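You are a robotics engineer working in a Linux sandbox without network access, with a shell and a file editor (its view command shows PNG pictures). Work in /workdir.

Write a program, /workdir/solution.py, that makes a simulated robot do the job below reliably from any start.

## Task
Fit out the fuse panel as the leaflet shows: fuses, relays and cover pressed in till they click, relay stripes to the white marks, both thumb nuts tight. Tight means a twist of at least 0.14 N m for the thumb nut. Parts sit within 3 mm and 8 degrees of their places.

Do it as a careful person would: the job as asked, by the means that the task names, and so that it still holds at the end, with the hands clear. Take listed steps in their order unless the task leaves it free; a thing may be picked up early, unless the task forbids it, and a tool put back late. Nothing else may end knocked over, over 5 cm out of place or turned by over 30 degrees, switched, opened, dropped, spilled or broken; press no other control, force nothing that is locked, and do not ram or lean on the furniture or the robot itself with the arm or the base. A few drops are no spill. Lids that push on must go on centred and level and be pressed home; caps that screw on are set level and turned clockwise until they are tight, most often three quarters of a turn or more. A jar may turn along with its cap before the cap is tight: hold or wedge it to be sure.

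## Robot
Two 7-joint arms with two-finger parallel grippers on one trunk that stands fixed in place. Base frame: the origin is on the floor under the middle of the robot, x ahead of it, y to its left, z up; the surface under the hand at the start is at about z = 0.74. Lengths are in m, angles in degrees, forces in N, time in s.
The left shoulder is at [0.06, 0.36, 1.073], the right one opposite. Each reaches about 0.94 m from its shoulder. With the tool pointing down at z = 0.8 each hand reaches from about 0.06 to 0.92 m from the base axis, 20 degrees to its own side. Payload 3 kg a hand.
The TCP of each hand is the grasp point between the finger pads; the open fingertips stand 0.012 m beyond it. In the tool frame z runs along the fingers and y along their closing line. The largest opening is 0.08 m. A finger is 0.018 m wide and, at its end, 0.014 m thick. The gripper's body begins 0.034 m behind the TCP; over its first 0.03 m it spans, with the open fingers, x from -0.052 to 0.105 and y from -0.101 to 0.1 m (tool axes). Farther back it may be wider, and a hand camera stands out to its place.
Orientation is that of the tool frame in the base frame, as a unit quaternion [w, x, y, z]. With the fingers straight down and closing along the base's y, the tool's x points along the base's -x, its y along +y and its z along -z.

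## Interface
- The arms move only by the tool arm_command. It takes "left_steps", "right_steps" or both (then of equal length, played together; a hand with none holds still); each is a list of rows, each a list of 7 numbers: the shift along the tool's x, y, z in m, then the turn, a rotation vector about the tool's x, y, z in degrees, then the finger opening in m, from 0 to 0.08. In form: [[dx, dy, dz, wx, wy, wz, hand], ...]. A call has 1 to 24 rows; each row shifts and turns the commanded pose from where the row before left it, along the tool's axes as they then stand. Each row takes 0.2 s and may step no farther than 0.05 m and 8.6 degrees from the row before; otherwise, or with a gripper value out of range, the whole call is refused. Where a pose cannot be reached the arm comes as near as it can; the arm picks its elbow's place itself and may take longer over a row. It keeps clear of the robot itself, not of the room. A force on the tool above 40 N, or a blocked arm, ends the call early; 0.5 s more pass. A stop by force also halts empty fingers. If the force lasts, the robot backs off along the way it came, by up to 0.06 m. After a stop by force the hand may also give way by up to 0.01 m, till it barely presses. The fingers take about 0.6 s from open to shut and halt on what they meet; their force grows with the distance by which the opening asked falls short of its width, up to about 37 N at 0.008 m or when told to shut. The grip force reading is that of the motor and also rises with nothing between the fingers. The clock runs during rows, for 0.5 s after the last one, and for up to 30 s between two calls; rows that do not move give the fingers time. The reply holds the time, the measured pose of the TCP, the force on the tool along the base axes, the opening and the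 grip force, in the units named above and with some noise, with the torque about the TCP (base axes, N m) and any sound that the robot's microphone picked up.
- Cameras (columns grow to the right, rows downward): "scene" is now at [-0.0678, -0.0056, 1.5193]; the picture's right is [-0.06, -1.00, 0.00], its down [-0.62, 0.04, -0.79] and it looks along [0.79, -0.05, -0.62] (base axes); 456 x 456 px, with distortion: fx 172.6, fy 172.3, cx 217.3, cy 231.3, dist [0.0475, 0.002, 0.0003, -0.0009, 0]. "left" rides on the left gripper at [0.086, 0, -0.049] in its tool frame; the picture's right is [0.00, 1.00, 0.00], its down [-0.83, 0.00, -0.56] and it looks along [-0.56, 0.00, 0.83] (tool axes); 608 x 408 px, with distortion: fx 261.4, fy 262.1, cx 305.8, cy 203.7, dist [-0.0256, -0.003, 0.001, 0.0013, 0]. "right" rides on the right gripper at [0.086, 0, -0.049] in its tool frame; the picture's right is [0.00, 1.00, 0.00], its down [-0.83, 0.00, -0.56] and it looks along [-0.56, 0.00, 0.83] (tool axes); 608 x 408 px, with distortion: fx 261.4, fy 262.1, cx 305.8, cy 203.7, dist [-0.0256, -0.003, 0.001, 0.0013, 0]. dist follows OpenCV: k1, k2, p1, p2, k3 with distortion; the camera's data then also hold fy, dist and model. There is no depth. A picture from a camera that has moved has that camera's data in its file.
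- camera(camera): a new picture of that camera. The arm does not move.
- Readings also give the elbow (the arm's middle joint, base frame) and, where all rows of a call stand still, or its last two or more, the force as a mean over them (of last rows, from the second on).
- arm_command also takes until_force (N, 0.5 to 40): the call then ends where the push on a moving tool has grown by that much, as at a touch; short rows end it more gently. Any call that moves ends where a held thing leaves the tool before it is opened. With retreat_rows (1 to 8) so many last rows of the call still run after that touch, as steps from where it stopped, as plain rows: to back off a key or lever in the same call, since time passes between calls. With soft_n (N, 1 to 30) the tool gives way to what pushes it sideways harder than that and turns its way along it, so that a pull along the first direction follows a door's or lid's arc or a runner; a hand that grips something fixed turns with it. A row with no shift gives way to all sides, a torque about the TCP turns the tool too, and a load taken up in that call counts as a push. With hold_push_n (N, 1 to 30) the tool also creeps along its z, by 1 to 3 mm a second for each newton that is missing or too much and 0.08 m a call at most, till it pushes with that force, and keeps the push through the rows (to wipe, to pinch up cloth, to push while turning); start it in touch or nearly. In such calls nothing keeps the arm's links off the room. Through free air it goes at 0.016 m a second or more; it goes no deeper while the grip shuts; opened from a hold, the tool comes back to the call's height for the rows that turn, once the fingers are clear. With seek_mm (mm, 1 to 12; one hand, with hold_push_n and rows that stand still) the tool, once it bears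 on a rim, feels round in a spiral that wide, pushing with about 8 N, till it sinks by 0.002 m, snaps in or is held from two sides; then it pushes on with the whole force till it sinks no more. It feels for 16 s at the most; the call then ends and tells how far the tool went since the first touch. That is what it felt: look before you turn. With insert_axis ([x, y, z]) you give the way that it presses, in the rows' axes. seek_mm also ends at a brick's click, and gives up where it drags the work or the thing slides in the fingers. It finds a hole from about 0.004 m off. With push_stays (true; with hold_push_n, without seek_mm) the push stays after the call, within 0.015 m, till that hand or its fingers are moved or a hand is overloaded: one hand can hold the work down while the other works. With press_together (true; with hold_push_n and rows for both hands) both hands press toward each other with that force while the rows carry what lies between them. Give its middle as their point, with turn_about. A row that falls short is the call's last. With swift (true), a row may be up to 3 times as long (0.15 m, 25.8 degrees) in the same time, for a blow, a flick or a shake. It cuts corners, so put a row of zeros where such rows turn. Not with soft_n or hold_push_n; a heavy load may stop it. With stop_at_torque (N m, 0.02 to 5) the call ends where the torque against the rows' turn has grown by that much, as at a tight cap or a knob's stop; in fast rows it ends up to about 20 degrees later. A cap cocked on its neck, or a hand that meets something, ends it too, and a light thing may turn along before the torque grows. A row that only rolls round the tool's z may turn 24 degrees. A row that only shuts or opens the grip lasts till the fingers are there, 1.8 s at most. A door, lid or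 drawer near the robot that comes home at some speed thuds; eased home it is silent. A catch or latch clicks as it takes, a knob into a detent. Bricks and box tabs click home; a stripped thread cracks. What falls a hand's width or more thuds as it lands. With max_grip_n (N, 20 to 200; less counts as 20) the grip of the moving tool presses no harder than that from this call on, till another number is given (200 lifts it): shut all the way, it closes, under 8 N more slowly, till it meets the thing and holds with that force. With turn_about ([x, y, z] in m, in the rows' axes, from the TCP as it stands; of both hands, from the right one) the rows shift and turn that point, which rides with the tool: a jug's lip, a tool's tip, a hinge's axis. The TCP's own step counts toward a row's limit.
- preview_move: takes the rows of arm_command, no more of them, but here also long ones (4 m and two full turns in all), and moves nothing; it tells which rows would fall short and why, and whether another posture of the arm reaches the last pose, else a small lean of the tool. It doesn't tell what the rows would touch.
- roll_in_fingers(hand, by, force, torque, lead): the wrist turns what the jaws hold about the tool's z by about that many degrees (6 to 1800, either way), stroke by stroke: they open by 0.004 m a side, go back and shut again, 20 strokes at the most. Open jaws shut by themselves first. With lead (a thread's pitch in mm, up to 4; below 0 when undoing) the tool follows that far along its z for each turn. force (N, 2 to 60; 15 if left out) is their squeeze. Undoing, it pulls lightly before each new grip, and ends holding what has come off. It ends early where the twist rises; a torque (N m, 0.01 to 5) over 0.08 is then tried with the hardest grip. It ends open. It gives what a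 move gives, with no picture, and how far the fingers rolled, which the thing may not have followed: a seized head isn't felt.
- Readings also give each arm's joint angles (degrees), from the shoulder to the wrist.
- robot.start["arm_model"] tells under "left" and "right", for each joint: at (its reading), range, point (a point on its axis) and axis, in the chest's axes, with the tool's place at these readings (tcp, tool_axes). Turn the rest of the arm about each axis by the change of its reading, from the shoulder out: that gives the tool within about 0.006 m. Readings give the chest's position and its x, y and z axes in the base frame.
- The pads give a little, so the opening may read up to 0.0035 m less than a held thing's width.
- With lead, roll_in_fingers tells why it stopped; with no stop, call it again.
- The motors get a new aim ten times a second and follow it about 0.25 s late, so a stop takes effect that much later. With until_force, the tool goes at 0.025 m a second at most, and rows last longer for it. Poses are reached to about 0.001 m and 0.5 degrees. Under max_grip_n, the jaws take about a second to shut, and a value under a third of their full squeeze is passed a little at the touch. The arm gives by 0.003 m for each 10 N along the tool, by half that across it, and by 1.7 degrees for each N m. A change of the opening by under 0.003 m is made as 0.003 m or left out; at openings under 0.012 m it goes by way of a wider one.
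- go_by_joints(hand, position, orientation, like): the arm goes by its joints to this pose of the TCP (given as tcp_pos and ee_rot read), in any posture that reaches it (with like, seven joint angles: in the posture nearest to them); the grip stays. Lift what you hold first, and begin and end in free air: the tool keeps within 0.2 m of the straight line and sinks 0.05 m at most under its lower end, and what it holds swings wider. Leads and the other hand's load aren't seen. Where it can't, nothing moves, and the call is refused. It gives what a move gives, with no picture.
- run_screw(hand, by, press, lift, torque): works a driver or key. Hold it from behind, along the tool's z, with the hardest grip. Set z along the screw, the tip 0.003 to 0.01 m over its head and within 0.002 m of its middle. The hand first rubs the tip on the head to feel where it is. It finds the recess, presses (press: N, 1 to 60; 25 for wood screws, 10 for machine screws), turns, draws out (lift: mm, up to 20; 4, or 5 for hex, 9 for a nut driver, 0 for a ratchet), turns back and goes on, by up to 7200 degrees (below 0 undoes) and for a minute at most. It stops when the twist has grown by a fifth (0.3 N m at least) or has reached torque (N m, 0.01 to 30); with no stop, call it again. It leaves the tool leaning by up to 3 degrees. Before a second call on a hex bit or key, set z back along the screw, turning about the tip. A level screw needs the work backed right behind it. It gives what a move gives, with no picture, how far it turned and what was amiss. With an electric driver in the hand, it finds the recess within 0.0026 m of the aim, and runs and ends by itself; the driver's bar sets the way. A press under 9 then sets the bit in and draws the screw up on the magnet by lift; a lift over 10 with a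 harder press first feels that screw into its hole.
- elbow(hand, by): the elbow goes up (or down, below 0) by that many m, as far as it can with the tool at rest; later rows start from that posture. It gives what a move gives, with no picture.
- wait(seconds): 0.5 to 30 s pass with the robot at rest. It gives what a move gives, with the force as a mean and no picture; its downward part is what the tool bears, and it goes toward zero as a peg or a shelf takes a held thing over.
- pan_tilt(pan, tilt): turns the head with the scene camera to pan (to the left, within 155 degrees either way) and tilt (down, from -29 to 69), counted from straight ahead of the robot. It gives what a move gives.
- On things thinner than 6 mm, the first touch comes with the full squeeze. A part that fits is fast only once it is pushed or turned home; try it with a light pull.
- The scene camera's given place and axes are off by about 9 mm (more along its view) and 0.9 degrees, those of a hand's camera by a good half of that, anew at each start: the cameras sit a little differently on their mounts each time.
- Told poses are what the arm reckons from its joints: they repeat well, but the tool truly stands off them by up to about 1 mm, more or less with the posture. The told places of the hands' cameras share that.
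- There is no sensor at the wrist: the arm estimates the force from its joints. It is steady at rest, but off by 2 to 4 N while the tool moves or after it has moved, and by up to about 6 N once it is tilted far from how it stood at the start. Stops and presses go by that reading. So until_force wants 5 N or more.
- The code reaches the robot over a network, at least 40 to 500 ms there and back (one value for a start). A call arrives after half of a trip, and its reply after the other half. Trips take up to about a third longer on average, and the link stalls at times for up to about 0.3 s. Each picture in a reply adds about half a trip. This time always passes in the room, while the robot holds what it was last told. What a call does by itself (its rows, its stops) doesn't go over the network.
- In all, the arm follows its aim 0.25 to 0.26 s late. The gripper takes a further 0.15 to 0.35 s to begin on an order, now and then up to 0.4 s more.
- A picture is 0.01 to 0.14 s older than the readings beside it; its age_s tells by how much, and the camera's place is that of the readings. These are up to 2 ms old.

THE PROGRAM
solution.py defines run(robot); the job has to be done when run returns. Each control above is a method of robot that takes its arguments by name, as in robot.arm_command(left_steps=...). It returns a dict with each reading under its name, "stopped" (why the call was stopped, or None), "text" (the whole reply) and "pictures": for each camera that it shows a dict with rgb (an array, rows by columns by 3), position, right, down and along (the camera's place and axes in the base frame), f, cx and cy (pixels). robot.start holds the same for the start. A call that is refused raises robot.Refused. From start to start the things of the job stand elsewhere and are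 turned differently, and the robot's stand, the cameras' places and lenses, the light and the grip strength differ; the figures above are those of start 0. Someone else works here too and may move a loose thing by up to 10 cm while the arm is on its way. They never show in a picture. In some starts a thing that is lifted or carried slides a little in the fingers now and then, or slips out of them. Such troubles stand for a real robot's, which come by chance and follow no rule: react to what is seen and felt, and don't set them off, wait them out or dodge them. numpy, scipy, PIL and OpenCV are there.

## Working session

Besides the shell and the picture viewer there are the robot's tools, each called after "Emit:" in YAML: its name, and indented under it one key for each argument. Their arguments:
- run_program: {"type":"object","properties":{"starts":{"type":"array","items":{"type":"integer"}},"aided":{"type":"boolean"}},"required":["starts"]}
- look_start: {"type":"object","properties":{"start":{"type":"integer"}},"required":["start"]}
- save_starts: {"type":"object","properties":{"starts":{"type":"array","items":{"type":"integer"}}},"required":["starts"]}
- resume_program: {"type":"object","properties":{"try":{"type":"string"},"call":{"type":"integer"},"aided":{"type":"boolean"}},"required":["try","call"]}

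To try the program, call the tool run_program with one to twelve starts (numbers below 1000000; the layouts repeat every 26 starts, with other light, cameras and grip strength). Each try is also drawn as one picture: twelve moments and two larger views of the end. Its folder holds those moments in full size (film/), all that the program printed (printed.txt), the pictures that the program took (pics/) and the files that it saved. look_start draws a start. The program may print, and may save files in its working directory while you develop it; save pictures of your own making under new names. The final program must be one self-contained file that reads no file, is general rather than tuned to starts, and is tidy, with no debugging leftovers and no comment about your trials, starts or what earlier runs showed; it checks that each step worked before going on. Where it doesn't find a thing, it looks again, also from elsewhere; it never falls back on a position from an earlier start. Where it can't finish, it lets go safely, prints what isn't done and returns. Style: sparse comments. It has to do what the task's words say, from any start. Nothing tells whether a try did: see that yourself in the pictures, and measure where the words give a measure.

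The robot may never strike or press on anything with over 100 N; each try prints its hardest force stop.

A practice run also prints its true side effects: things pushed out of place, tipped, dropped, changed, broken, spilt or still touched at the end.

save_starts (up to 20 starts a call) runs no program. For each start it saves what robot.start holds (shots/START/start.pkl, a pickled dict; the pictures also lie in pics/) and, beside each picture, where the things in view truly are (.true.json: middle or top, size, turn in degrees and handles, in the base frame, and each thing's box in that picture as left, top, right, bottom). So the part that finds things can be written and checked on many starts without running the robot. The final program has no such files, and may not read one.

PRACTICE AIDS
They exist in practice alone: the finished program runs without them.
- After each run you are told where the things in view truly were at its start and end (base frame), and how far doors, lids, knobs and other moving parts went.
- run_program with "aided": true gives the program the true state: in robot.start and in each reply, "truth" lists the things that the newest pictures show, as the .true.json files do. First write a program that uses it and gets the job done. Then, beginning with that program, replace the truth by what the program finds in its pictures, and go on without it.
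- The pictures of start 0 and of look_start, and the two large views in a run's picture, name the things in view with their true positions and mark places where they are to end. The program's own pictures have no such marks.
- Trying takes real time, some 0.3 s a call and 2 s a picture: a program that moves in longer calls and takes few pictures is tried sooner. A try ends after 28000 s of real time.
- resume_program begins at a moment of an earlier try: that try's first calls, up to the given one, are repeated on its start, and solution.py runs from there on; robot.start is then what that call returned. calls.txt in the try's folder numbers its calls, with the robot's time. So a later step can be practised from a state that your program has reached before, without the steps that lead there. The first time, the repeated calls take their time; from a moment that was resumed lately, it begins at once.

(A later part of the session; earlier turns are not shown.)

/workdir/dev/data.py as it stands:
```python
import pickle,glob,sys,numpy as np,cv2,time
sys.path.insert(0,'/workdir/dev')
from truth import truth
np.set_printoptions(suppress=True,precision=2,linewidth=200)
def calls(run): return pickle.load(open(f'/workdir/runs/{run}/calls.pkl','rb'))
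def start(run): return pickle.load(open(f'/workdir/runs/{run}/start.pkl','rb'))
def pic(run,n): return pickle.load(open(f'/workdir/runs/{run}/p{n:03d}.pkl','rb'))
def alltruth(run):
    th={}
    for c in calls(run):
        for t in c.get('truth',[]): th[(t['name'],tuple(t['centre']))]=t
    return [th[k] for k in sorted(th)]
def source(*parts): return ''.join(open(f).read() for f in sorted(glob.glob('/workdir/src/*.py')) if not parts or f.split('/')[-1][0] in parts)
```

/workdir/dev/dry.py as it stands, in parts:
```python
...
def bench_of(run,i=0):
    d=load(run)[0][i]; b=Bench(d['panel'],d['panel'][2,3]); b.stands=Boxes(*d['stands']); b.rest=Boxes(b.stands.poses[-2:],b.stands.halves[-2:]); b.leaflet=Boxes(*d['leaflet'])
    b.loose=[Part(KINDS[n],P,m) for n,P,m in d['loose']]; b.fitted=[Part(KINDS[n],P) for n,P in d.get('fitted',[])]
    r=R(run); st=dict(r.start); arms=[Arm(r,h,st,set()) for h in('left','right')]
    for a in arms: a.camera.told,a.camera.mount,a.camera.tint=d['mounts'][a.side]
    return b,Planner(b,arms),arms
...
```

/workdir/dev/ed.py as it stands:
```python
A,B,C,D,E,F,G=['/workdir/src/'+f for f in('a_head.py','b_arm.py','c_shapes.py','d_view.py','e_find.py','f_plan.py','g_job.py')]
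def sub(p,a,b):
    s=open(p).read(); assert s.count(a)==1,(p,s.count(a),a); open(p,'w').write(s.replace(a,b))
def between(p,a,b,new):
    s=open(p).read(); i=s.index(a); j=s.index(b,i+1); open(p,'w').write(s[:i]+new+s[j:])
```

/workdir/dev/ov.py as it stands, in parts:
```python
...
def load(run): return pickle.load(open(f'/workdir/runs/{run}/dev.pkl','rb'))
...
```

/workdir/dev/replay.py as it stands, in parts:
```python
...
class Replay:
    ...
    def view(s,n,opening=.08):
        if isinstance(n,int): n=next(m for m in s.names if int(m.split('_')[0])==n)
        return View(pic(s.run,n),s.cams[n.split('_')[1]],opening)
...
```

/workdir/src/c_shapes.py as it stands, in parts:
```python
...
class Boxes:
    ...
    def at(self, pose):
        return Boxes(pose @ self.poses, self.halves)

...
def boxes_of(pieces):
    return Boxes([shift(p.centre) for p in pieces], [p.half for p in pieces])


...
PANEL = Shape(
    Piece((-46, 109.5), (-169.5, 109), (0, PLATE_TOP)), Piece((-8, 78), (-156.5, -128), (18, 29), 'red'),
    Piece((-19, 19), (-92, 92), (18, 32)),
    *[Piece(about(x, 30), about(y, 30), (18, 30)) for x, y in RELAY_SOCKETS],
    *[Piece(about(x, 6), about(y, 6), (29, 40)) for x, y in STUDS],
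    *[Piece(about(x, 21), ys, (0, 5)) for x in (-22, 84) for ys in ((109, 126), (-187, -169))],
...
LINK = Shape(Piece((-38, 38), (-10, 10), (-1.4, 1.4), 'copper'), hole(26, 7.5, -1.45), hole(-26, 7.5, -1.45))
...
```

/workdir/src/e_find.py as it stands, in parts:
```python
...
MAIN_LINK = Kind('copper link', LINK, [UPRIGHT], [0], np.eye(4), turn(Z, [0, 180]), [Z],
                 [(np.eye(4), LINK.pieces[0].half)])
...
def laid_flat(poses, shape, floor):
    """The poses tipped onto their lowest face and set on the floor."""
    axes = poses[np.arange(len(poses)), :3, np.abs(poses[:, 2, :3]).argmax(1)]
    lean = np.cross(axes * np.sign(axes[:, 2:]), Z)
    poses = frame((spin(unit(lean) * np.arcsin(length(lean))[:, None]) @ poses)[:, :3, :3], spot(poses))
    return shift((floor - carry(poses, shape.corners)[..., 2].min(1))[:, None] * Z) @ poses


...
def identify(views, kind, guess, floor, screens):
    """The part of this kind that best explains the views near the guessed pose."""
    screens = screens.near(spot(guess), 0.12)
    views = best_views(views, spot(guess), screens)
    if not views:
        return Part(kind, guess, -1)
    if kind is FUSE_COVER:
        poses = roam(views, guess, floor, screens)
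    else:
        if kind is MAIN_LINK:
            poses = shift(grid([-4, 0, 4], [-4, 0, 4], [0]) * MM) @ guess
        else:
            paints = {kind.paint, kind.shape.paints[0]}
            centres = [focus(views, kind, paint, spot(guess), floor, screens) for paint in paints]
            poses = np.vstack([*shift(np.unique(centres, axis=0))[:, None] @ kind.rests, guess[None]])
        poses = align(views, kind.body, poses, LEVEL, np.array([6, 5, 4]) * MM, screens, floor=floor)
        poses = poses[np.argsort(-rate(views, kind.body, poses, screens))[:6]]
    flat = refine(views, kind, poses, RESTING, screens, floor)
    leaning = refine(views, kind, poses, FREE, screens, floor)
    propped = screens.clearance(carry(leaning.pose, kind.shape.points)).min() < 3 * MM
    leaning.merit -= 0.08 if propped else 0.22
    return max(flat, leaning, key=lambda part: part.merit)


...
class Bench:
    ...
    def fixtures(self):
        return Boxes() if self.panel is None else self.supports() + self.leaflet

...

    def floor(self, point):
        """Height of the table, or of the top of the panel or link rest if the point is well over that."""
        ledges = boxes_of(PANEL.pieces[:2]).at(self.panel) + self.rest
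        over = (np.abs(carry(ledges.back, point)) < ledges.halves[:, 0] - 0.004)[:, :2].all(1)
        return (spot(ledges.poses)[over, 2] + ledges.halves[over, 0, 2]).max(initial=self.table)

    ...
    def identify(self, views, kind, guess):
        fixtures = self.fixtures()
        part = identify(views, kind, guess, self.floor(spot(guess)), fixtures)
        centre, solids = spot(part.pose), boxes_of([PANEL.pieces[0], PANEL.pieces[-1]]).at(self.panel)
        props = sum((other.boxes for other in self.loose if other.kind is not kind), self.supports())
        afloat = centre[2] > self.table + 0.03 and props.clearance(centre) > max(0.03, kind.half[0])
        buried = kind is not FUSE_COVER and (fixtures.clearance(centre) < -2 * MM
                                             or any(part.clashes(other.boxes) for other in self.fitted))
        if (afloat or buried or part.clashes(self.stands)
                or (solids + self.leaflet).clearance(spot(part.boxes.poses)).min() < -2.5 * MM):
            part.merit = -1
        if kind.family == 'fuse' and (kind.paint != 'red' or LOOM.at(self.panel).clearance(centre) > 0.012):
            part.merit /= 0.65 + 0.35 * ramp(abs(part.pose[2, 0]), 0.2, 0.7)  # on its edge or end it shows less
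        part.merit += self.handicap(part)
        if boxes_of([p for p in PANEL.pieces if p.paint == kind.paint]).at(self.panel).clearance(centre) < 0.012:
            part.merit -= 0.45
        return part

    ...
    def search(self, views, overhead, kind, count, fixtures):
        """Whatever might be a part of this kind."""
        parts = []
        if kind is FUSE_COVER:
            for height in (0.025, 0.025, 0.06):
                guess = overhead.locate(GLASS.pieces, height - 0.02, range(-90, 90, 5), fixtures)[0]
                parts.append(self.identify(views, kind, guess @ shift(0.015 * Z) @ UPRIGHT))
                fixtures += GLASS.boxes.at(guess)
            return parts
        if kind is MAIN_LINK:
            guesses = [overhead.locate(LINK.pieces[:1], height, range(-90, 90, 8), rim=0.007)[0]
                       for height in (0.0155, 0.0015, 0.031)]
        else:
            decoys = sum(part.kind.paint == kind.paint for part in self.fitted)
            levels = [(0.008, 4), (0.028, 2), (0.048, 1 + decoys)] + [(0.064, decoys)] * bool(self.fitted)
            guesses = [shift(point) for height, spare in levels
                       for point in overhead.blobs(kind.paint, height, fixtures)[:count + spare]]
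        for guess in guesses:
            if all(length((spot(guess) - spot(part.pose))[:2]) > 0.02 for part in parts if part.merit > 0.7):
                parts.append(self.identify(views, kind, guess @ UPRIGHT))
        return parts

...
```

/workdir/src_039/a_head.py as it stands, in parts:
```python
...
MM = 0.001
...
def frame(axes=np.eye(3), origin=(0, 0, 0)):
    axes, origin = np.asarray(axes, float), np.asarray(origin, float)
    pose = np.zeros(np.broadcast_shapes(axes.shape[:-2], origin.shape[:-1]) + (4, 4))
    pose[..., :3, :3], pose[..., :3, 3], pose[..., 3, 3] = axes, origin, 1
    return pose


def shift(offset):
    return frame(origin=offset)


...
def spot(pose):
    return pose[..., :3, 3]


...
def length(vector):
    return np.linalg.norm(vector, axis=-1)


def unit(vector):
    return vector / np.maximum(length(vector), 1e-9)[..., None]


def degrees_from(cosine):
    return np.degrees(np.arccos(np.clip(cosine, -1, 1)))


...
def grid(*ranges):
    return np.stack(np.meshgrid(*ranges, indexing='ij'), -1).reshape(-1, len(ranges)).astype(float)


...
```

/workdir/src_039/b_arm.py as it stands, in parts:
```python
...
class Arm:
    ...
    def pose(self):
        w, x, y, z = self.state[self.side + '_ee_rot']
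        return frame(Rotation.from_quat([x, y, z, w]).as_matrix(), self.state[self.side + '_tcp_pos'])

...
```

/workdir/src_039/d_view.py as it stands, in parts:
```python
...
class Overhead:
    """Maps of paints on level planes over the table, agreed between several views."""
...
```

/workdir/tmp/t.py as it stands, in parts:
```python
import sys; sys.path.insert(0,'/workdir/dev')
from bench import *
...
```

```bash
cd /workdir; cat src/d_view.py | sed -n 1,363p
```

```text
# ---------------------------------------------------------------- pictures

def placement(picture):
    axes = frame(np.transpose([picture['right'], picture['down'], picture['along']]))
    return shift(picture['position']) @ spin(rotation_vector(axes))


def ramp(value, start, end):
    return np.clip((value - start) / (end - start), 0, 1)


class Camera:
    def __init__(self, picture, tool):
        self.told = inverse(tool) @ placement(picture)
        self.mount = self.told
        self.tint = np.ones(3, np.float32)

    def balance(self, views):
        whites = np.array([view.white() for view in views if view.camera is self]).reshape(-1, 3)
        if len(whites):
            self.tint = np.median(whites / whites.mean(1, keepdims=True), 0).astype(np.float32)


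class View:
    """One picture of a hand camera, with the place it was taken from."""

    def __init__(self, picture, camera, opening):
        self.camera, self.opening = camera, opening
        self.tool = placement(picture) @ inverse(camera.told)
        self.rgb = picture['rgb'].astype(np.float32) / 255
        self.focal = np.array([picture['f'], picture.get('fy', picture['f'])])
        self.centre = np.array([picture['cx'], picture['cy']])
        self.dist = picture.get('dist', np.zeros(5))
        self.fingers = finger_boxes(opening).at(self.tool)
        self.maps = {}

    @property
    def pose(self):
        return self.tool @ self.camera.mount

    def project(self, points, pose=None):
        local = carry(inverse(self.pose if pose is None else pose), points)
        depth = np.maximum(local[..., 2], 1e-4)
        x, y = local[..., 0] / depth, local[..., 1] / depth
        k1, k2, p1, p2, k3 = self.dist
        r2 = np.minimum(x * x + y * y, 3)
        gain = 1 + r2 * (k1 + r2 * (k2 + r2 * k3)) + 2 * (p1 * y + p2 * x)
        return np.stack([x * gain + p2 * r2, y * gain + p1 * r2], -1) * self.focal + self.centre

    def sample(self, image, points):
        pixels = self.project(points).astype(np.float32)
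        count = pixels.size // 2
        padded = np.zeros((count // 512 + 1, 512, 2), np.float32)
        padded.ravel()[:2 * count] = pixels.ravel()
        values = cv2.remap(image, padded, None, cv2.INTER_LINEAR, borderMode=cv2.BORDER_REPLICATE)
        return values.reshape(-1, *image.shape[2:])[:count].reshape(pixels.shape[:-1] + image.shape[2:])

    def frames(self, points, margin=3):
        pixels = self.project(points)
        return ((pixels > margin) & (pixels < np.array(self.rgb.shape[1::-1]) - 1 - margin)).all(-1)

    def sees(self, points, screens=Boxes()):
        flat = np.reshape(points, (-1, 3))
        clear, screens = self.frames(flat), screens + self.fingers
        for batch in np.array_split(np.flatnonzero(clear), 1 + len(flat) // 8000):
            clear[batch] = ~screens.hide(flat[batch], spot(self.pose)).any(0)
        return clear.reshape(np.shape(points)[:-1])

    def grain(self, point):
        """Size of a pixel at that point."""
        return length(point - spot(self.pose)) / self.focal[0]

    def white(self):
        """Colour of the bright, grey part of the picture, which is the table."""
        pixels = self.rgb[::4, ::4].reshape(-1, 3)
        level = pixels.min(1)
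        low, high = np.percentile(level, [55, 85])
        return np.median(pixels[(level >= low) & (level <= high)], 0)

    def hsv(self):
        balanced = cv2.GaussianBlur(self.rgb, (0, 0), 0.7) / self.camera.tint
        return cv2.cvtColor(balanced / (self.white() / self.camera.tint).mean(), cv2.COLOR_RGB2HSV)

    def paint_map(self, name):
        if name not in self.maps:
            hue, saturation, value = cv2.split(self.hsv())
            middle, spread, saturations, values = PAINTS[name]
            match = ramp(np.abs((hue - middle + 180) % 360 - 180), spread + 8, spread)
            for channel, (a, b, c, d) in ((saturation, saturations), (value, values)):
                match = match * ramp(channel, a, b) * ramp(channel, d, c)
            if name == 'brass':  # wood has the same hue, but is paler at any brightness
                match *= ramp(saturation + 0.36 * value, 0.85, 0.97)
            self.maps[name] = np.maximum(np.uint8(255 * match), self.paint_map(ALSO[name]) if name in ALSO else 0)
        return self.maps[name]

    def paint(self, name, points):
        """How well the picture fits that paint at the points, from 0 to 1."""
        return self.sample(self.paint_map(name), points) / 255


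# Hue and its spread; then saturation and brightness, each as: none, full, full, none.
PAINTS = {
    'black': (0, 180, (-1, 0, 2, 3), (-1, 0, 0.22, 0.42)),
    'glossy black': (0, 180, (-1, 0, 0.3, 0.5), (-1, 0, 0.38, 0.55)),
    'white': (0, 180, (-1, 0, 0.15, 0.35), (0.3, 0.55, 3, 4)),
    'glass': (198, 12, (0.04, 0.08, 0.22, 0.32), (0.3, 0.5, 3, 4)),
    'red': (358, 6, (0.22, 0.45, 2, 3), (0.12, 0.25, 3, 4)),
    'orange': (23, 5, (0.35, 0.6, 2, 3), (0.35, 0.7, 3, 4)),
    'shaded orange': (13, 7, (0.5, 0.7, 2, 3), (0.03, 0.08, 0.7, 0.9)),
    'yellow': (51, 5, (0.25, 0.5, 2, 3), (0.2, 0.45, 3, 4)),
    'shaded yellow': (43, 5, (0.55, 0.75, 2, 3), (0.04, 0.12, 0.7, 0.9)),
    'green': (135, 15, (0.12, 0.3, 2, 3), (0.08, 0.18, 3, 4)),
    'blue': (221, 10, (0.3, 0.55, 2, 3), (0.06, 0.16, 3, 4)),
    'brown': (19, 5, (0.2, 0.42, 2, 3), (0.03, 0.08, 0.65, 0.9)),
    'copper': (22, 6, (0.3, 0.55, 2, 3), (0.15, 0.3, 3, 4)),
    'brass': (40, 6, (0.45, 0.68, 2, 3), (0.08, 0.2, 3, 4)),
    'glint': (52, 10, (0.15, 0.28, 0.6, 0.75), (0.95, 1.1, 3, 4)),
    'blade': (36, 7, (0.25, 0.5, 2, 3), (0.08, 0.25, 3, 4)),
    'wood': (33, 9, (0.15, 0.3, 2, 3), (0.1, 0.25, 3, 4)),
}
ALSO = {'shaded orange': 'orange', 'shaded yellow': 'yellow', 'glossy black': 'black', 'brass': 'glint',
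        'blade': 'glint'}


class Overhead:
    """Maps of paints on level planes over the table, agreed between several views."""

    def __init__(self, views, table, screens=Boxes(), cell=0.003, centre=(0.65, 0.0), half=(0.38, 0.63)):
        self.views, self.table, self.screens, self.cell = views, table, screens, cell
        self.xs, self.ys = centre[0] + span(half[0], cell), centre[1] + span(half[1], cell)
        self.weights, self.gaps = functools.cache(self.weights), functools.cache(self.gaps)

    def points(self, height):
        return grid(self.xs, self.ys, [self.table + height]).reshape(len(self.xs), -1, 3)

    def weights(self, height):
        points = self.points(height)
        return [np.float32(np.maximum(unit(spot(view.pose) - points)[..., 2] - 0.45, 0))
                * cv2.erode(np.uint8(view.sees(points, self.screens)), np.ones((5, 5))) for view in self.views]

    def gaps(self, height, boxes):
        return np.float32([boxes.clearance(row) for row in self.points(height)])

    def heat(self, paint, height):
        points, weights = self.points(height), self.weights(round(height, 2))
        total = np.zeros(points.shape[:2], np.float32)
        for view, weight in zip(self.views, weights):
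            total[weight > 0] += weight[weight > 0] * view.paint(paint, points[weight > 0])
        return total / (sum(weights) + 0.03)

    def locate(self, pieces, height, yaws, taken=Boxes(), rim=0.012):
        """Level pose at which the pieces best cover their paints, clear of the given boxes; how well."""
        allowed = self.gaps(max(height, 2 * MM), taken) > 0
        heats = [allowed * self.heat(piece.paint, height + piece.centre[2] + piece.half[2]) for piece in pieces]
        steps = span(max(length(np.abs(p.centre[:2]) + p.half[:2]) for p in pieces) + 2 * rim, self.cell)
        best = -np.inf, None
        for yaw in yaws:
            local, response = carry(turn(Z, -yaw), grid(steps, steps, [0])), 0
            for piece, heat in zip(pieces, heats):
                excess = (np.abs(local - piece.centre) - piece.half)[:, :2].max(1).reshape(len(steps), -1)
                inside, around = excess < 0, (excess > 0) & (excess < rim)
                kernel = inside / inside.sum() - around / around.sum()
                response += cv2.filter2D(heat, -1, kernel, borderType=cv2.BORDER_CONSTANT) / len(pieces)
            i, j = np.unravel_index(response.argmax(), response.shape)
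            if response[i, j] > best[0]:
                best = response[i, j], shift([self.xs[i], self.ys[j], self.table + height]) @ turn(Z, yaw)
        return best[::-1]

    def blobs(self, paint, height, taken):
        """Places clear of the boxes where a patch of the paint stands out, the clearest first."""
        heat = self.heat(paint, height) * (self.gaps(height, taken) > (height > 0.02) * 0.006)
        inner, outer = (cv2.GaussianBlur(heat, (0, 0), size / self.cell) for size in (0.006, 0.02))
        response = inner - outer
        peaks = (response == cv2.dilate(response, np.ones((7, 7)))) & (response > 0.1)
        return self.points(height)[peaks][np.argsort(-response[peaks])]


def find_edges(view, shape, poses, reach, screens):
    """Along each contour normal: the offset to the likeliest edge and how strong that is."""
    k, e, points, normals = shape.outline(poses, spot(view.pose))
    shown = view.sees(points + 0.8 * MM * normals, screens)
    k, e, points, normals = k[shown], e[shown], points[shown], normals[shown]
    step = max(0.5 * view.grain(spot(poses[0])), reach / 12)
    offsets = span(max(reach, 2 * step) + 2 * step, step)
    line = points[:, None] + offsets[:, None] * normals[:, None]
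    colours = view.sample(view.rgb, line)
    level = 0.15 + 0.5 * (colours[:, 2:] + colours[:, :-2]).max(-1) / 2
    strength = length(colours[:, 2:] - colours[:, :-2]) / level
    for paint in set(shape.paints) - {''}:
        own = shape.paints[shape.owner[e]] == paint
        match = np.pad(view.paint(paint, line[own]), ((0, 0), (3, 3)), 'edge')
        strength[own] *= 0.25 + 0.75 * ramp(match[:, :-8] - match[:, 8:], 0, 0.5)
    inner = strength[:, 1:-1]
    crest = (inner >= strength[:, :-2]) & (inner >= strength[:, 2:])
    best = (inner * crest * np.exp(-0.5 * (offsets[2:-2] / max(reach, 2 * step)) ** 2)).argmax(1)
    left, top, right = (strength[np.arange(len(best)), best + i] for i in range(3))
    fraction = np.clip(0.5 * (right - left) / np.maximum(2 * top - left - right, 1e-6), -0.5, 0.5)
    top = top * crest.any(1)
    return k, e, points, normals, offsets[best + 2] + fraction * step, top / (top + 0.15)


def align(views, shape, poses, slack, reaches, screens=Boxes(), axes=np.eye(4), floor=None):
    """Draw the poses' contours onto the pictures' edges. Slack: m and degrees, along the given axes."""
    basis = np.kron(np.eye(2), axes[:3, :3])
    prior = basis @ np.diag(np.r_[slack[:3], np.radians(slack[3:])] ** -2.0) @ basis.T
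    first = poses = np.reshape(poses, (-1, 4, 4))
    for reach in reaches:
        drift = np.hstack([spot(poses) - spot(first), rotation_vector(poses @ inverse(first))])
        matrix, pull = np.tile(prior, (len(poses), 1, 1)), -drift @ prior
        for view in views:
            k, e, points, normals, offset, strength = find_edges(view, shape, poses, reach, screens)
            grain = np.hypot(view.grain(spot(poses[0])), 0.4 * MM)
            weight = strength ** 2 * shape.size[e] / (4 * MM) / grain ** 2
            weight /= 1 + (offset / (0.35 * reach + 0.3 * grain)) ** 2
            slope = np.hstack([normals, np.cross(points - spot(poses)[k], normals)])
            share = (k == np.arange(len(poses))[:, None]) * weight
            matrix += (share @ (slope[:, :, None] * slope[:, None]).reshape(-1, 36)).reshape(-1, 6, 6)
            pull += share @ (slope * offset[:, None])
        if floor is not None:
            corners = carry(poses, shape.corners)
            lowest = corners[np.arange(len(poses)), corners[..., 2].argmin(1)]
            slope = np.hstack([np.tile(Z, (len(poses), 1)), np.cross(lowest - spot(poses), Z)])
            gap = floor - lowest[:, 2]
            weight = np.where(gap > 0, 0.5 * MM, 1.5 * MM - 0.5 * gap)[:, None] ** -2.0
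            matrix += weight[..., None] * slope[:, :, None] * slope[:, None]
            pull += weight * slope * gap[:, None]
        step = np.linalg.solve(matrix, pull[..., None])[..., 0]
        poses = frame((spin(step[:, 3:]) @ poses)[:, :3, :3], spot(poses) + step[:, :3])
    return poses


def rate(views, shape, poses, screens=Boxes()):
    """Evidence for each pose from edges and paints; near 1 for a perfect match, below 0 for none."""
    count, (edges, fill) = len(poses), np.zeros((2, len(poses)))
    body = shape.pieces[0].half
    girth, area = 8 * length(body) / 3 ** 0.5 * 1.3, 2 * (body * np.roll(body, 1)).sum()
    for view in views:
        grain = np.hypot(view.grain(spot(poses[0])), 0.6 * MM)
        k, e, points, normals, offset, strength = find_edges(view, shape, poses, 1.5 * grain, screens)
        spill = view.paint(shape.paints[0].removeprefix('glossy '), points + 3 * grain * normals)
        support = strength / (1 + (offset / grain) ** 2) - 0.3 - 0.5 * spill * (shape.owner[e] == 0)
        edges += np.bincount(k, shape.size[e] * support, count) / girth
        k, f, points, areas = shape.surface(poses, spot(view.pose))
        areas = areas * view.sees(points, screens) / area * np.where(shape.face_owner[f] == 0, 1, 2)
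        for paint in set(shape.paints) - {''}:
            own = shape.paints[shape.face_owner[f]] == paint
            fill += np.bincount(k[own], areas[own] * (view.paint(paint, points[own]) - 0.5), count)
    return (edges + fill) / len(views)


# ---------------------------------------------------------------- the panel's lettering

def ink_map(view, panel, xs, ys):
    points = carry(panel, grid(xs, ys, [PLATE_TOP * MM]))
    return view.sample(view.rgb, points).min(-1).reshape(len(xs), len(ys)), points.reshape(len(xs), -1, 3)


def match_lettering(view, panel, cell=0.001):
    """Where the labels seem to lie in this view, when the panel is only roughly known."""
    xs, ys = np.arange(-0.1, 0.12, cell), np.arange(-0.215, 0.145, cell)
    ink, points = ink_map(view, panel, xs, ys)
    ink = cv2.morphologyEx(ink, cv2.MORPH_TOPHAT, np.ones((7, 7))) * view.sees(points)
    ink = cv2.GaussianBlur(np.minimum(ink, 0.35), (0, 0), 1.5).astype(np.float32)
    margin, best = 32, (-np.inf, None)
    for yaw, scale in itertools.product(span(9, 1.5), (0.97, 1.0, 1.03)):
        centres = carry(turn(Z, yaw), LABEL_SPOTS * [scale, scale, 1])
        template = np.zeros((len(xs) - 2 * margin, len(ys) - 2 * margin), np.float32)
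        for centre, half in zip(centres, LABELS[:, 2:]):
            gap = np.maximum(np.abs(xs[margin:-margin, None] - centre[0]) - half[0],
                             np.abs(ys[margin:-margin] - centre[1]) - half[1])
            template += (gap < -0.003) * 2.0 - (gap < 0.001)
        response = cv2.matchTemplate(ink, template, cv2.TM_CCORR)
        peak = np.unravel_index(response.argmax(), response.shape)
        if response[peak] > best[0]:
            best = response[peak], centres + np.r_[np.subtract(peak, margin) * cell, 0]
    return best[1]


def read_labels(view, panel, centres, screens):
    """Indices of the labels in plain sight and the pixels of their centres."""
    found = []
    for i, (centre, half) in enumerate(zip(centres, LABELS[:, 2:])):
        inked = carry(panel, centre + grid([-1, 1], [-1, 0, 1], [1]) * [*half - 0.0015, 0.5 * MM])
        if not view.sees(inked, screens).all() or unit(spot(view.pose) - inked[0])[2] < 0.45:
            continue
        for _ in range(4):
            xs, ys = centre[0] + span(half[0], 0.3 * MM), centre[1] + span(half[1], 0.3 * MM)
            grey = ink_map(view, panel, xs, ys)[0]
            dark, light = np.percentile(grey, [20, 95])
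            ink = np.clip((grey - dark) / (light - dark + 1e-6) - 0.2, 0, 0.7) + 1e-9
            centre = np.array([ink.sum(1) @ xs / ink.sum(), ink.sum(0) @ ys / ink.sum(), centre[2]])
        if light - dark > 0.15 and ink[[0, -1]].mean(1).max() < 0.03 and ink[:, [0, -1]].mean(0).max() < 0.08:
            found.append((i, *view.project(carry(panel, centre))))
    found = np.reshape(found, (-1, 3))
    return found[:, 0].astype(int), found[:, 1:]


def adjust(views, readings, panel, mount_slack):
    """Fit the cameras' mounts and the panel's pose to the labels read in the views."""
    cameras = list(dict.fromkeys(view.camera for view in views))
    slack = np.r_[0.03, 0.03, 0.01, 0.1, np.tile([mount_slack] * 3 + [0.015] * 3, len(cameras)),
                  np.full(3 * len(views), 0.5 * MM)]

    def unpack(scaled):
        place, mounts, sways = np.split(scaled * slack, [4, 4 + 6 * len(cameras)])
        return (panel @ shift(place[:3]) @ spin(place[3] * Z),
                [c.mount @ shift(m[:3]) @ spin(m[3:]) for c, m in zip(cameras, mounts.reshape(-1, 6))],
                shift(sways.reshape(-1, 3)))

    def misses(scaled):
        pose, mounts, sways = unpack(scaled)
        spots = carry(pose, LABEL_SPOTS)
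        errors = np.concatenate([
            view.project(spots[index], sway @ view.tool @ mounts[cameras.index(view.camera)]) - pixels
            for view, (index, pixels), sway in zip(views, readings, sways)]).ravel() / 0.2
        return np.r_[errors / (1 + (errors / 2) ** 2) ** 0.25, scaled]

    result = least_squares(misses, np.zeros(len(slack)), method='lm', max_nfev=12 * len(slack))
    pose, mounts, _ = unpack(result.x)
    for camera, mount in zip(cameras, mounts):
        camera.mount = mount
    return pose, 0.2 * np.median(np.abs(result.fun[:-len(slack)]))


def panel_offset(view, panel, screens):
    """How far the panel seems to stand off its place, which shows the arm's own error at this pose."""
    index, pixels = read_labels(view, panel, LABEL_SPOTS, screens)
    spots = carry(panel, LABEL_SPOTS[index])

    def misses(scaled):
        return np.r_[(view.project(spots + scaled * MM) - pixels).ravel() / 0.4, scaled / [1, 1, 0.7]]

    return least_squares(misses, np.zeros(3), loss='soft_l1').x * MM


def pad_offset(views):
    """How far the finger pads seem to stand off their place in these views of one camera and opening."""
    still = copy.copy(views[0])
    still.rgb, still.maps = np.median([view.rgb for view in views], 0), {}
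    still.tool, still.fingers = np.eye(4), Boxes()
    shape = pads(np.mean([view.opening for view in views]))
    return spot(align([still], shape, np.eye(4), [0.01] * 3 + [0.001] * 3, np.array([3, 2, 1.5, 1, 1]) * MM)[0])


def calibrate(views, panel):
    """Set the cameras' mounts by the panel's lettering and the finger pads; the panel's exact pose."""
    near = [view for view in views
            if view.sees(carry(panel, LABEL_SPOTS)).sum() >= 6 and view.grain(spot(panel)) < 1.45 * MM]
    readings = [read_labels(view, panel, match_lettering(view, panel), Boxes()) for view in near]
    if sum(len(index) for index, _ in readings) < 20:
        raise Setback("the panel's lettering could not be read")
    panel, _ = adjust(near, readings, panel, 0.008)
    for mount_slack in (0.008, 1e-4):
        readings = [read_labels(view, panel, LABEL_SPOTS, PANEL.boxes.at(panel)) for view in near]
        panel, miss = adjust(near, readings, panel, mount_slack)
        for camera in {view.camera for view in near if mount_slack > MM}:
            camera.mount = shift(-pad_offset([view for view in views if view.camera is camera])) @ camera.mount
    if miss > 0.15 or len({view.camera for view, (index, _) in zip(near, readings) if len(index) >= 10}) < 2:
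        for view in views:
            view.camera.mount = view.camera.told
        raise Setback('the cameras could not be calibrated')
    return panel
```

```bash
cd /workdir; cat dev/t27.py; cat dev/idn.py; cat dev/acc.py | head -40; cat dev/ov.py | head -60
```

```text
"""after each forced drop: true landing pose and what the inspections gave"""
from dry import *
import re,os
pat,word,name=sys.argv[1],sys.argv[2],sys.argv[3]
for f in sorted(glob.glob(f'/workdir/runs/{pat}/trace.txt')):
    run=f.split('/')[-2]; cs=calls(run); L=open(f).read().split('\n'); row=[]
    D=[int(m[1]) for l in L if (m:=re.match(r'\[(\d+)\] !! FORCED DROP .*'+word,l))]
    for d,nxt in zip(D,D[1:]+[len(cs)]):
        t=next((t for c in cs[d+6:nxt] if c['call']=='camera' for t in c.get('truth',[]) if t['name']==name),None)
        ins=[m for l in L if (m:=re.match(r'\[(\d+)\] << inspect  = <.*'+word+r' m(\S+) (\[.*?\]) z(\[.*?\])',l)) and d<int(m[1])<nxt]
        print(run[9:],d,t and (np.round(np.array(t['centre'])*1e3).astype(int).tolist(),'tilt',t['tilt'],'turn',t['turn'] if 'turn' in t else ''),'|',' '.join(f"@{m[1]} m{m[2]} {np.round(eval(m[3])).astype(int).tolist()} t{degrees_from(-eval(m[4])[2]):.0f}" for m in ins[:2]),len(ins))
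"""idn.py family runs...: redo the logged close inspections with the current code; errors vs truth"""
from dry import *
import os
fam=sys.argv[1]; out=[]; bad=[]
for run in map(os.path.basename,sys.argv[2:]):
    if not os.path.exists(f'/workdir/runs/{run}/calls.pkl'): continue
    S,V=load(run); cs=calls(run); idx={c['n']:i for i,c in enumerate(cs) if 'n' in c}
    I=[v for v in V if v[0]=='inspect' and KINDS[v[4]].family==fam]
    for a,c in zip(I[::2],I[1::2]):
        k=KINDS[a[4]]; t=true_at(cs,idx[c[1]],a[4],spot(a[5]))
        if not t or length(spot(a[5])-t['centre'])>.02: continue
        b=bench_of(run,max([0]+[i for i,s in enumerate(S) if s['call']<=idx[a[1]]]))[0]
        prior=a[7] if apart(a[7],a[5])[0]<.025 else a[5]
        p=b.identify([view(run,x[1],S) for x in(a,c)],k,prior); e=length(middle(k,p.pose)-t['centre'])*1e3; tl=degrees_from(-p.pose[2,2])
        out.append((e,abs(tl-t['tilt']),p.merit,a[6]))
        if e>3.2 or abs(tl-t['tilt'])>15 or p.merit<.6: bad.append(f"{run[1:3]}/{run[9:]}#{a[1]} e{e:.1f} tilt{tl:.0f}/{t['tilt']} m{p.merit:.2f}({a[6]:.2f})")
o=np.array(out); print(len(o),'median',np.median(o,0),'p10',np.percentile(o[:,2:],10,axis=0)); print('; '.join(bad))
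"""acc.py runs... : errors of logged fits against the aided truth"""
from ov import *
def middle(kind,P):
    c=kind.shape.corners; return carry(P,(c.min(0)+c.max(0))/2)
def true_at(cs,i,name,p):
    ts=[t for t in cs[i].get('truth',[]) if t['name']==name]
    return min(ts,key=lambda t:np.linalg.norm(np.array(t['centre'])-p)) if ts else None
def records(run):
    states,views=load(run); cs=calls(run); idx={c['n']:i for i,c in enumerate(cs) if 'n' in c}
    for name,n,cp,op,kn,P,m,prior in views:
        k=KINDS[kn]; t=true_at(cs,idx[n],kn,middle(k,P))
        if t: yield dict(run=run,name=name,n=n,cam=cp,kind=k,P=P,m=m,prior=prior,t=t,side=cs[idx[n]]['args']['camera'],tool=cp@inverse(states[-1]['mounts'][cs[idx[n]]['args']['camera']][1]),call=idx[n])
if __name__=='__main__':
  rows=collections.defaultdict(list)
  for run in sys.argv[1:]:
    last=None
    for r in records(run):
        k,P,t=r['kind'],r['P'],r['t']; e=(middle(k,P)-t['centre'])*1e3; tilt=degrees_from(-P[2,2])-t['tilt']
        if r['name']=='find_held':
            T=r['tool']; e0=(middle(k,T@r['prior'])-t['centre'])*1e3; role='give' if r['prior'][2,2]<.7 else 'take' if abs(T[2,2])<.85 else 'seat'
            rows[role,k.family].append([*T[:3,:3].T@e,tilt,*T[:3,:3].T@e0,degrees_from(-(T@r['prior'])[2,2])-t['tilt'],r['m'],r['n']])
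        elif r['name']=='follow' or last is not P:
            rows[r['name'],k.family].append([*e,tilt,e@P[:3,2],0,0,0,r['m'],r['n']])
        last=P
  for key in sorted(rows):
    a=np.array(rows[key]); print(key,len(a),'mean',a.mean(0)[:9].round(1),'sd',a.std(0)[:8].round(1),'worst',a[np.argsort(-np.linalg.norm(a[:,:3]-np.median(a[:,:3],0),axis=1))[:2]][:,[0,1,2,3,9]].round(1).tolist())
"""ov.py run n... : overlay fitted contours on logged views"""
from data import *
exec(source())
KINDS={k.name:k for k in [*FUSES.values(),*RELAYS.values(),THUMB_NUT,MAIN_LINK,FUSE_COVER]}
def load(run): return pickle.load(open(f'/workdir/runs/{run}/dev.pkl','rb'))
class Cam: pass
def view(run,n,states=None):
    states=states or load(run)[0]; cs=calls(run); i=[i for i,c in enumerate(cs) if c.get('n')==n][0]; c=dict(cs[i-1]); c.update(cs[i]); side=c['args']['camera']
    cam=Camera.__new__(Camera); cam.told,cam.mount,cam.tint=states[-1]['mounts'][side]
    v=View(pic(run,n),cam,c[side+'_grip_width']); v.call=c; return v
def tile(v,kind,poses,size=330,half=None,text=''):
    c=v.project(spot(poses[0])); half=half or (np.linalg.norm(kind.shape.corners,axis=1).max()+.006)/v.grain(spot(poses[0])); s=size/2/half
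    M=np.array([[-s,0,size/2+s*c[0]],[0,-s,size/2+s*c[1]]])
    im=cv2.warpAffine((v.rgb[...,::-1]**.75*255).astype('u1'),M,(size,size),flags=cv2.INTER_CUBIC)
    for P,col in zip(poses,[(0,0,255),(0,255,0),(255,255,0)]):
        k,e,p,nn=kind.shape.outline(P[None],spot(v.pose)); p=p[v.sees(p)]
        for u in v.project(p)@M[:,:2].T+M[:,2]: cv2.circle(im,tuple(np.round(u*16).astype(int)),20,col,-1,cv2.LINE_AA,4)
    cv2.putText(im,text,(3,14),0,.45,(255,0,255),1); return im
def sheet(ims,cols=4,out='/workdir/tmp/o.png'):
    while len(ims)%cols: ims.append(np.zeros_like(ims[0]))
    cv2.imwrite(out,np.vstack([np.hstack(ims[i:i+cols]) for i in range(0,len(ims),cols)]))
if __name__=='__main__':
    ims=[]; run=sys.argv[1]
    for a in sys.argv[2:]:
        if ':' in a: run,a=a.split(':')
        states,views=load(run)
        for name,n,cp,op,kn,P,m,prior in views:
            if n==int(a):
                v=view(run,n,states); ims.append(tile(v,KINDS[kn],[P],text=f'{n} {name} {m:.2f}'))
    sheet(ims,min(4,len(ims)))
```

```bash
cd /workdir; cp -r src src_040; cat > dev/t36.py <<'EOF'
"""dropped link: redo the first inspection after the drop (prior, then search) with the current code"""
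from dry import *
import re
for f in sorted(glob.glob('/workdir/runs/0[34][089]_start*/trace.txt')):
    run=f.split('/')[-2]; cs=calls(run); L=open(f).read().split('\n'); k=MAIN_LINK
    D=[int(m[1]) for l in L if (m:=re.match(r'\[(\d+)\] !! FORCED DROP .*link',l))]
    for d in D:
        S,V=load(run)
        m=next((m for l in L if (m:=re.match(r'\[(\d+)\] >> inspect <copper link m0.00 (\[.*?\]) z(\[.*?\]) x(\[.*?\])',l)) and int(m[1])>d),None)
        if not m: continue
        c0=int(m[1]); z,x=unit(np.array(eval(m[3]))),unit(np.array(eval(m[4]))); y=unit(np.cross(z,x)); P=frame(np.c_[np.cross(y,z),y,z],np.array(eval(m[2]))/1e3)
        b=bench_of(run,max([0]+[i for i,s in enumerate(S) if s['call']<=d]))[0]; b.loose=[q for q in b.loose if q.kind is not k]
        cams=[c for c in cs[c0:] if 'n' in c][:2]; views=[view(run,c['n'],S) for c in cams]
        t=[t for c in cams for t in c.get('truth',[]) if t['name']==k.name]
        if not t: print(run,'no truth'); continue
        t=t[0]
        def say(q): return 'm%.2f e%.1f t%.0f'%(q.merit,length(spot(q.pose)-t['centre'])*1e3,degrees_from(abs(q.pose[2,2])))
        q=b.identify(views,k,P)
        oh=Overhead(views,b.table,b.leaflet,centre=spot(P),half=(.2,.2))
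        print(run,np.round(np.array(t['centre'])*1e3),'tilt',t['tilt'],'| prior',say(q),'| search',[say(s) for s in b.search(views,oh,k,1,b.fixtures())],flush=True)
EOF
time dev/py dev/t36.py
```

```text
039_start11 [ 574. -113.  744.] tilt 4 | prior m1.54 e1.2 t5 | search ['m1.54 e1.0 t4']
039_start11 [513. -98. 741.] tilt 0 | prior m-1.00 e11.2 t0 | search ['m1.51 e1.8 t0']
039_start11 [ 595. -136.  741.] tilt 180 | prior m0.86 e12.5 t13 | search ['m1.47 e1.0 t0']
039_start11 [ 535. -115.  741.] tilt 180 | prior m1.51 e2.2 t0 | search ['m1.51 e2.1 t0']
039_start13 [ 610. -129.  759.] tilt 0 | prior m1.64 e1.2 t0 | search ['m1.64 e1.2 t0']
039_start13 [ 627. -196.  744.] tilt 176 | prior m-1.00 e42.3 t0 | search ['m1.40 e3.1 t0']
039_start13 [ 636. -166.  744.] tilt 176 | prior m-1.00 e14.6 t0 | search ['m1.66 e1.4 t4']
039_start13 [ 690. -236.  745.] tilt 180 | prior m-1.01 e101.4 t0 | search ['m1.39 e1.3 t3']
039_start17 [ 655. -174.  759.] tilt 180 | prior m0.38 e2.6 t8 | search ['m0.53 e1.3 t11', 'm-1.00 e13.7 t7', 'm0.24 e7.8 t7']
039_start17 [ 608. -121.  744.] tilt 165 | prior m-0.43 e17.3 t0 | search ['m1.62 e1.3 t12']
039_start17 [ 626. -183.  757.] tilt 177 | prior m1.29 e3.3 t9 | search ['m1.35 e2.5 t6']
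039_start20 [ 613. -224.  744.] tilt 7 | prior m-1.00 e44.1 t20 | search ['m0.39 e6.7 t9', 'm0.43 e0.7 t4', 'm0.42 e11.0 t11']
039_start20 [ 614. -189.  759.] tilt 0 | prior m0.43 e0.6 t0 | search ['m0.43 e0.6 t0', 'm-1.00 e21.0 t0', 'm0.40 e1.1 t2']
039_start20 [ 689. -107.  772.] tilt 18 | prior m-0.04 e70.4 t0 | search ['m0.19 e219.5 t15', 'm-1.00 e51.5 t0', 'm1.38 e0.6 t20']
039_start20 no truth
039_start23 [ 505. -164.  741.] tilt 0 | prior m1.74 e1.4 t0 | search ['m1.73 e1.2 t0']
039_start23 [ 553. -112.  741.] tilt 0 | prior m1.55 e1.5 t0 | search ['m1.55 e1.4 t0', 'm-0.16 e31.2 t16']
039_start23 [475. -91. 745.] tilt 175 | prior m1.20 e3.8 t0 | search ['m1.42 e2.5 t6']
039_start23 [ 678. -144.  741.] tilt 0 | prior m-1.02 e92.4 t0 | search ['m1.72 e1.5 t0']
039_start3 [ 610. -191.  747.] tilt 177 | prior m0.15 e18.7 t8 | search ['m0.60 e7.0 t20', 'm0.55 e1.3 t12', 'm0.26 e11.0 t0']
039_start3 [ 657. -268.  745.] tilt 0 | prior m-1.25 e155.1 t0 | search ['m-1.00 e2.1 t7', 'm-1.00 e2.2 t8', 'm-1.00 e10.2 t0']
039_start7 [ 619. -253.  741.] tilt 0 | prior m-0.84 e119.8 t0 | search ['m1.91 e0.9 t0']
039_start7 no truth
039_start7 [672. -44. 759.] tilt 180 | prior m-1.03 e78.4 t0 | search ['m1.64 e0.7 t0', 'm-1.00 e122.3 t0']
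039_start7 [ 551. -228.  745.] tilt 160 | prior m-1.00 e9.9 t0 | search ['m1.54 e1.3 t19']
039_start8 [ 508. -290.  741.] tilt 0 | prior m-1.00 e52.9 t0 | search ['m1.72 e0.8 t0']
039_start8 [ 654. -130.  761.] tilt 172 | prior m0.04 e14.3 t7 | search ['m0.67 e1.3 t5', 'm-1.00 e26.1 t0', 'm0.67 e1.4 t5']
039_start8 [ 633. -245.  744.] tilt 166 | prior m-0.96 e31.8 t14 | search ['m1.57 e1.4 t19', 'm-0.01 e29.5 t4']
039_start8 [ 630. -238.  741.] tilt 0 | prior m-0.42 e34.1 t13 | search ['m0.61 e1.4 t0', 'm0.62 e1.4 t0', 'm-0.00 e32.4 t14']
040_start11 [ 705. -216.  745.] tilt 0 | prior m0.71 e21.7 t35 | search ['m-1.00 e0.3 t12', 'm-1.00 e0.3 t12', 'm0.70 e21.6 t35']
040_start13 [ 696. -262.  745.] tilt 0 | prior m-1.00 e6.3 t0 | search ['m0.52 e2.3 t6', 'm-1.00 e6.8 t0', 'm-0.11 e232.9 t15']
040_start17 [ 717. -216.  745.] tilt 0 | prior m-1.00 e4.4 t0 | search ['m-1.00 e4.4 t0', 'm0.12 e0.6 t14', 'm-1.00 e15.5 t0']
040_start20 [ 679. -315.  745.] tilt 0 | prior m0.08 e21.1 t14 | search ['m-1.00 e0.4 t12', 'm-1.00 e0.6 t14', 'm-1.00 e11.1 t0']
040_start23 [ 698. -216.  745.] tilt 0 | prior m0.38 e25.3 t35 | search ['m1.17 e5.0 t8']
040_start3 [ 689. -266.  745.] tilt 0 | prior m0.05 e29.0 t11 | search ['m0.18 e8.0 t14', 'm-1.00 e10.5 t0', 'm0.15 e29.6 t10']
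040_start7 [ 714. -265.  745.] tilt 0 | prior m-1.00 e12.1 t0 | search ['m1.17 e1.3 t2']
040_start8 [ 694. -324.  745.] tilt 0 | prior m0.39 e22.7 t18 | search ['m1.19 e1.3 t3']
real	0m22.624s
user	0m22.497s
sys	0m0.228s
```

```bash
cd /workdir; cat > tmp/e1.py <<'EOF'
import sys; sys.path.insert(0,'/workdir/dev')
from ed import *
sub(E,'''    def floor(self, point):
        """Height of the table, or of the top of the panel or link rest if the point is well over that."""
        ledges = boxes_of(PANEL.pieces[:2]).at(self.panel) + self.rest
''','''    def floor(self, point, kind=None):
        """Height of the table, or of the top of the panel or of a stand if the point is well over that."""
        ledges = boxes_of(PANEL.pieces[:2]).at(self.panel) + (self.stands if kind is MAIN_LINK else self.rest)
''')
sub(E,"identify(views, kind, guess, self.floor(spot(guess)), fixtures)","identify(views, kind, guess, self.floor(spot(guess), kind), fixtures)")
sub(E,'''            poses = shift(grid([-4, 0, 4], [-4, 0, 4], [0]) * MM) @ guess
''','''            poses = shift(grid([-4, 0, 4], [-4, 0, 4], [0]) * MM) @ guess
            poses = np.vstack([poses, laid_flat(poses, LINK, floor)])
''')
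sub(E,"for height in (0.0155, 0.0015, 0.031)]","for height in (0.0155, 0.0015, 0.0055, 0.031)]")
EOF
python3 tmp/e1.py; time dev/py dev/t36.py
```

```text
039_start11 [ 574. -113.  744.] tilt 4 | prior m1.54 e1.0 t4 | search ['m1.54 e1.0 t4']
039_start11 [513. -98. 741.] tilt 0 | prior m-1.00 e12.6 t0 | search ['m1.52 e1.8 t0']
039_start11 [ 595. -136.  741.] tilt 180 | prior m0.86 e12.5 t13 | search ['m1.46 e1.0 t0']
039_start11 [ 535. -115.  741.] tilt 180 | prior m1.51 e2.2 t0 | search ['m1.51 e2.2 t0']
039_start13 [ 610. -129.  759.] tilt 0 | prior m1.64 e1.2 t0 | search ['m1.64 e1.2 t0']
039_start13 [ 627. -196.  744.] tilt 176 | prior m-1.00 e43.7 t0 | search ['m1.40 e3.1 t0']
039_start13 [ 636. -166.  744.] tilt 176 | prior m-1.00 e16.8 t0 | search ['m1.67 e1.5 t4']
039_start13 [ 690. -236.  745.] tilt 180 | prior m-0.98 e100.9 t0 | search ['m1.47 e1.3 t0']
039_start17 [ 655. -174.  759.] tilt 180 | prior m0.56 e1.3 t0 | search ['m0.52 e1.3 t11', 'm-1.00 e12.7 t3', 'm-1.00 e5.6 t12', 'm0.23 e8.1 t9']
039_start17 [ 608. -121.  744.] tilt 165 | prior m-0.27 e13.2 t13 | search ['m1.62 e1.3 t12']
039_start17 [ 626. -183.  757.] tilt 177 | prior m1.29 e3.3 t9 | search ['m1.35 e2.5 t6']
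039_start20 [ 613. -224.  744.] tilt 7 | prior m-1.00 e35.7 t0 | search ['m0.39 e6.7 t9', 'm0.43 e0.7 t4', 'm0.43 e0.7 t5', 'm0.42 e11.0 t11']
039_start20 [ 614. -189.  759.] tilt 0 | prior m0.43 e0.6 t0 | search ['m0.43 e1.3 t2', 'm-1.00 e21.0 t0', 'm-1.00 e16.4 t0', 'm0.40 e1.1 t2']
039_start20 [ 689. -107.  772.] tilt 18 | prior m-0.04 e71.6 t0 | search ['m0.19 e219.5 t15', 'm-1.00 e51.5 t0', 'm-0.01 e223.1 t0', 'm1.38 e0.6 t20']
039_start20 no truth
039_start23 [ 505. -164.  741.] tilt 0 | prior m1.74 e1.4 t0 | search ['m1.75 e1.3 t0']
039_start23 [ 553. -112.  741.] tilt 0 | prior m1.56 e1.4 t0 | search ['m1.56 e1.4 t0', 'm-0.16 e31.2 t16']
039_start23 [475. -91. 745.] tilt 175 | prior m1.45 e1.3 t6 | search ['m1.42 e2.5 t6']
039_start23 [ 678. -144.  741.] tilt 0 | prior m-1.11 e87.5 t0 | search ['m1.72 e1.5 t0']
039_start3 [ 610. -191.  747.] tilt 177 | prior m-1.00 e14.3 t19 | search ['m0.56 e1.3 t13', 'm0.53 e1.3 t12', 'm0.57 e1.3 t12', 'm0.28 e11.8 t0']
039_start3 [ 657. -268.  745.] tilt 0 | prior m-1.21 e152.8 t0 | search ['m1.38 e2.1 t0']
039_start7 [ 619. -253.  741.] tilt 0 | prior m-1.01 e121.1 t0 | search ['m1.90 e0.9 t0']
039_start7 no truth
039_start7 [672. -44. 759.] tilt 180 | prior m-1.04 e78.0 t0 | search ['m1.64 e0.7 t0', 'm-1.00 e122.3 t0', 'm-1.00 e119.7 t0']
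039_start7 [ 551. -228.  745.] tilt 160 | prior m1.54 e1.3 t19 | search ['m1.53 e1.3 t19']
039_start8 [ 508. -290.  741.] tilt 0 | prior m-1.00 e55.5 t0 | search ['m1.72 e0.8 t0']
039_start8 [ 654. -130.  761.] tilt 172 | prior m0.04 e14.3 t7 | search ['m0.67 e1.3 t5', 'm-1.00 e26.1 t0', 'm-1.00 e20.3 t0', 'm0.67 e1.3 t5']
039_start8 [ 633. -245.  744.] tilt 166 | prior m-0.50 e15.4 t0 | search ['m1.57 e1.4 t19', 'm-0.01 e29.5 t4']
039_start8 [ 630. -238.  741.] tilt 0 | prior m-0.42 e34.1 t13 | search ['m0.61 e1.4 t0', 'm0.61 e1.4 t0', 'm0.62 e1.4 t0', 'm-0.00 e32.4 t14']
040_start11 [ 705. -216.  745.] tilt 0 | prior m1.19 e1.0 t0 | search ['m1.19 e1.0 t0']
040_start13 [ 696. -262.  745.] tilt 0 | prior m0.81 e1.6 t0 | search ['m0.81 e1.6 t0', 'm-0.11 e232.9 t15']
040_start17 [ 717. -216.  745.] tilt 0 | prior m0.19 e0.7 t0 | search ['m0.19 e0.7 t0', 'm0.19 e0.7 t0', 'm0.19 e0.6 t0', 'm-0.01 e28.5 t7']
040_start20 [ 679. -315.  745.] tilt 0 | prior m0.93 e0.6 t0 | search ['m0.92 e0.6 t0']
040_start23 [ 698. -216.  745.] tilt 0 | prior m1.19 e1.7 t0 | search ['m1.19 e1.6 t0']
040_start3 [ 689. -266.  745.] tilt 0 | prior m0.28 e0.7 t0 | search ['m0.28 e0.7 t0', 'm0.28 e0.7 t0', 'm0.28 e0.7 t0', 'm0.15 e29.5 t10']
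040_start7 [ 714. -265.  745.] tilt 0 | prior m1.23 e1.4 t0 | search ['m1.23 e1.4 t0']
040_start8 [ 694. -324.  745.] tilt 0 | prior m1.23 e1.1 t0 | search ['m1.24 e1.1 t0']
real	0m26.372s
user	0m26.436s
sys	0m0.160s
```

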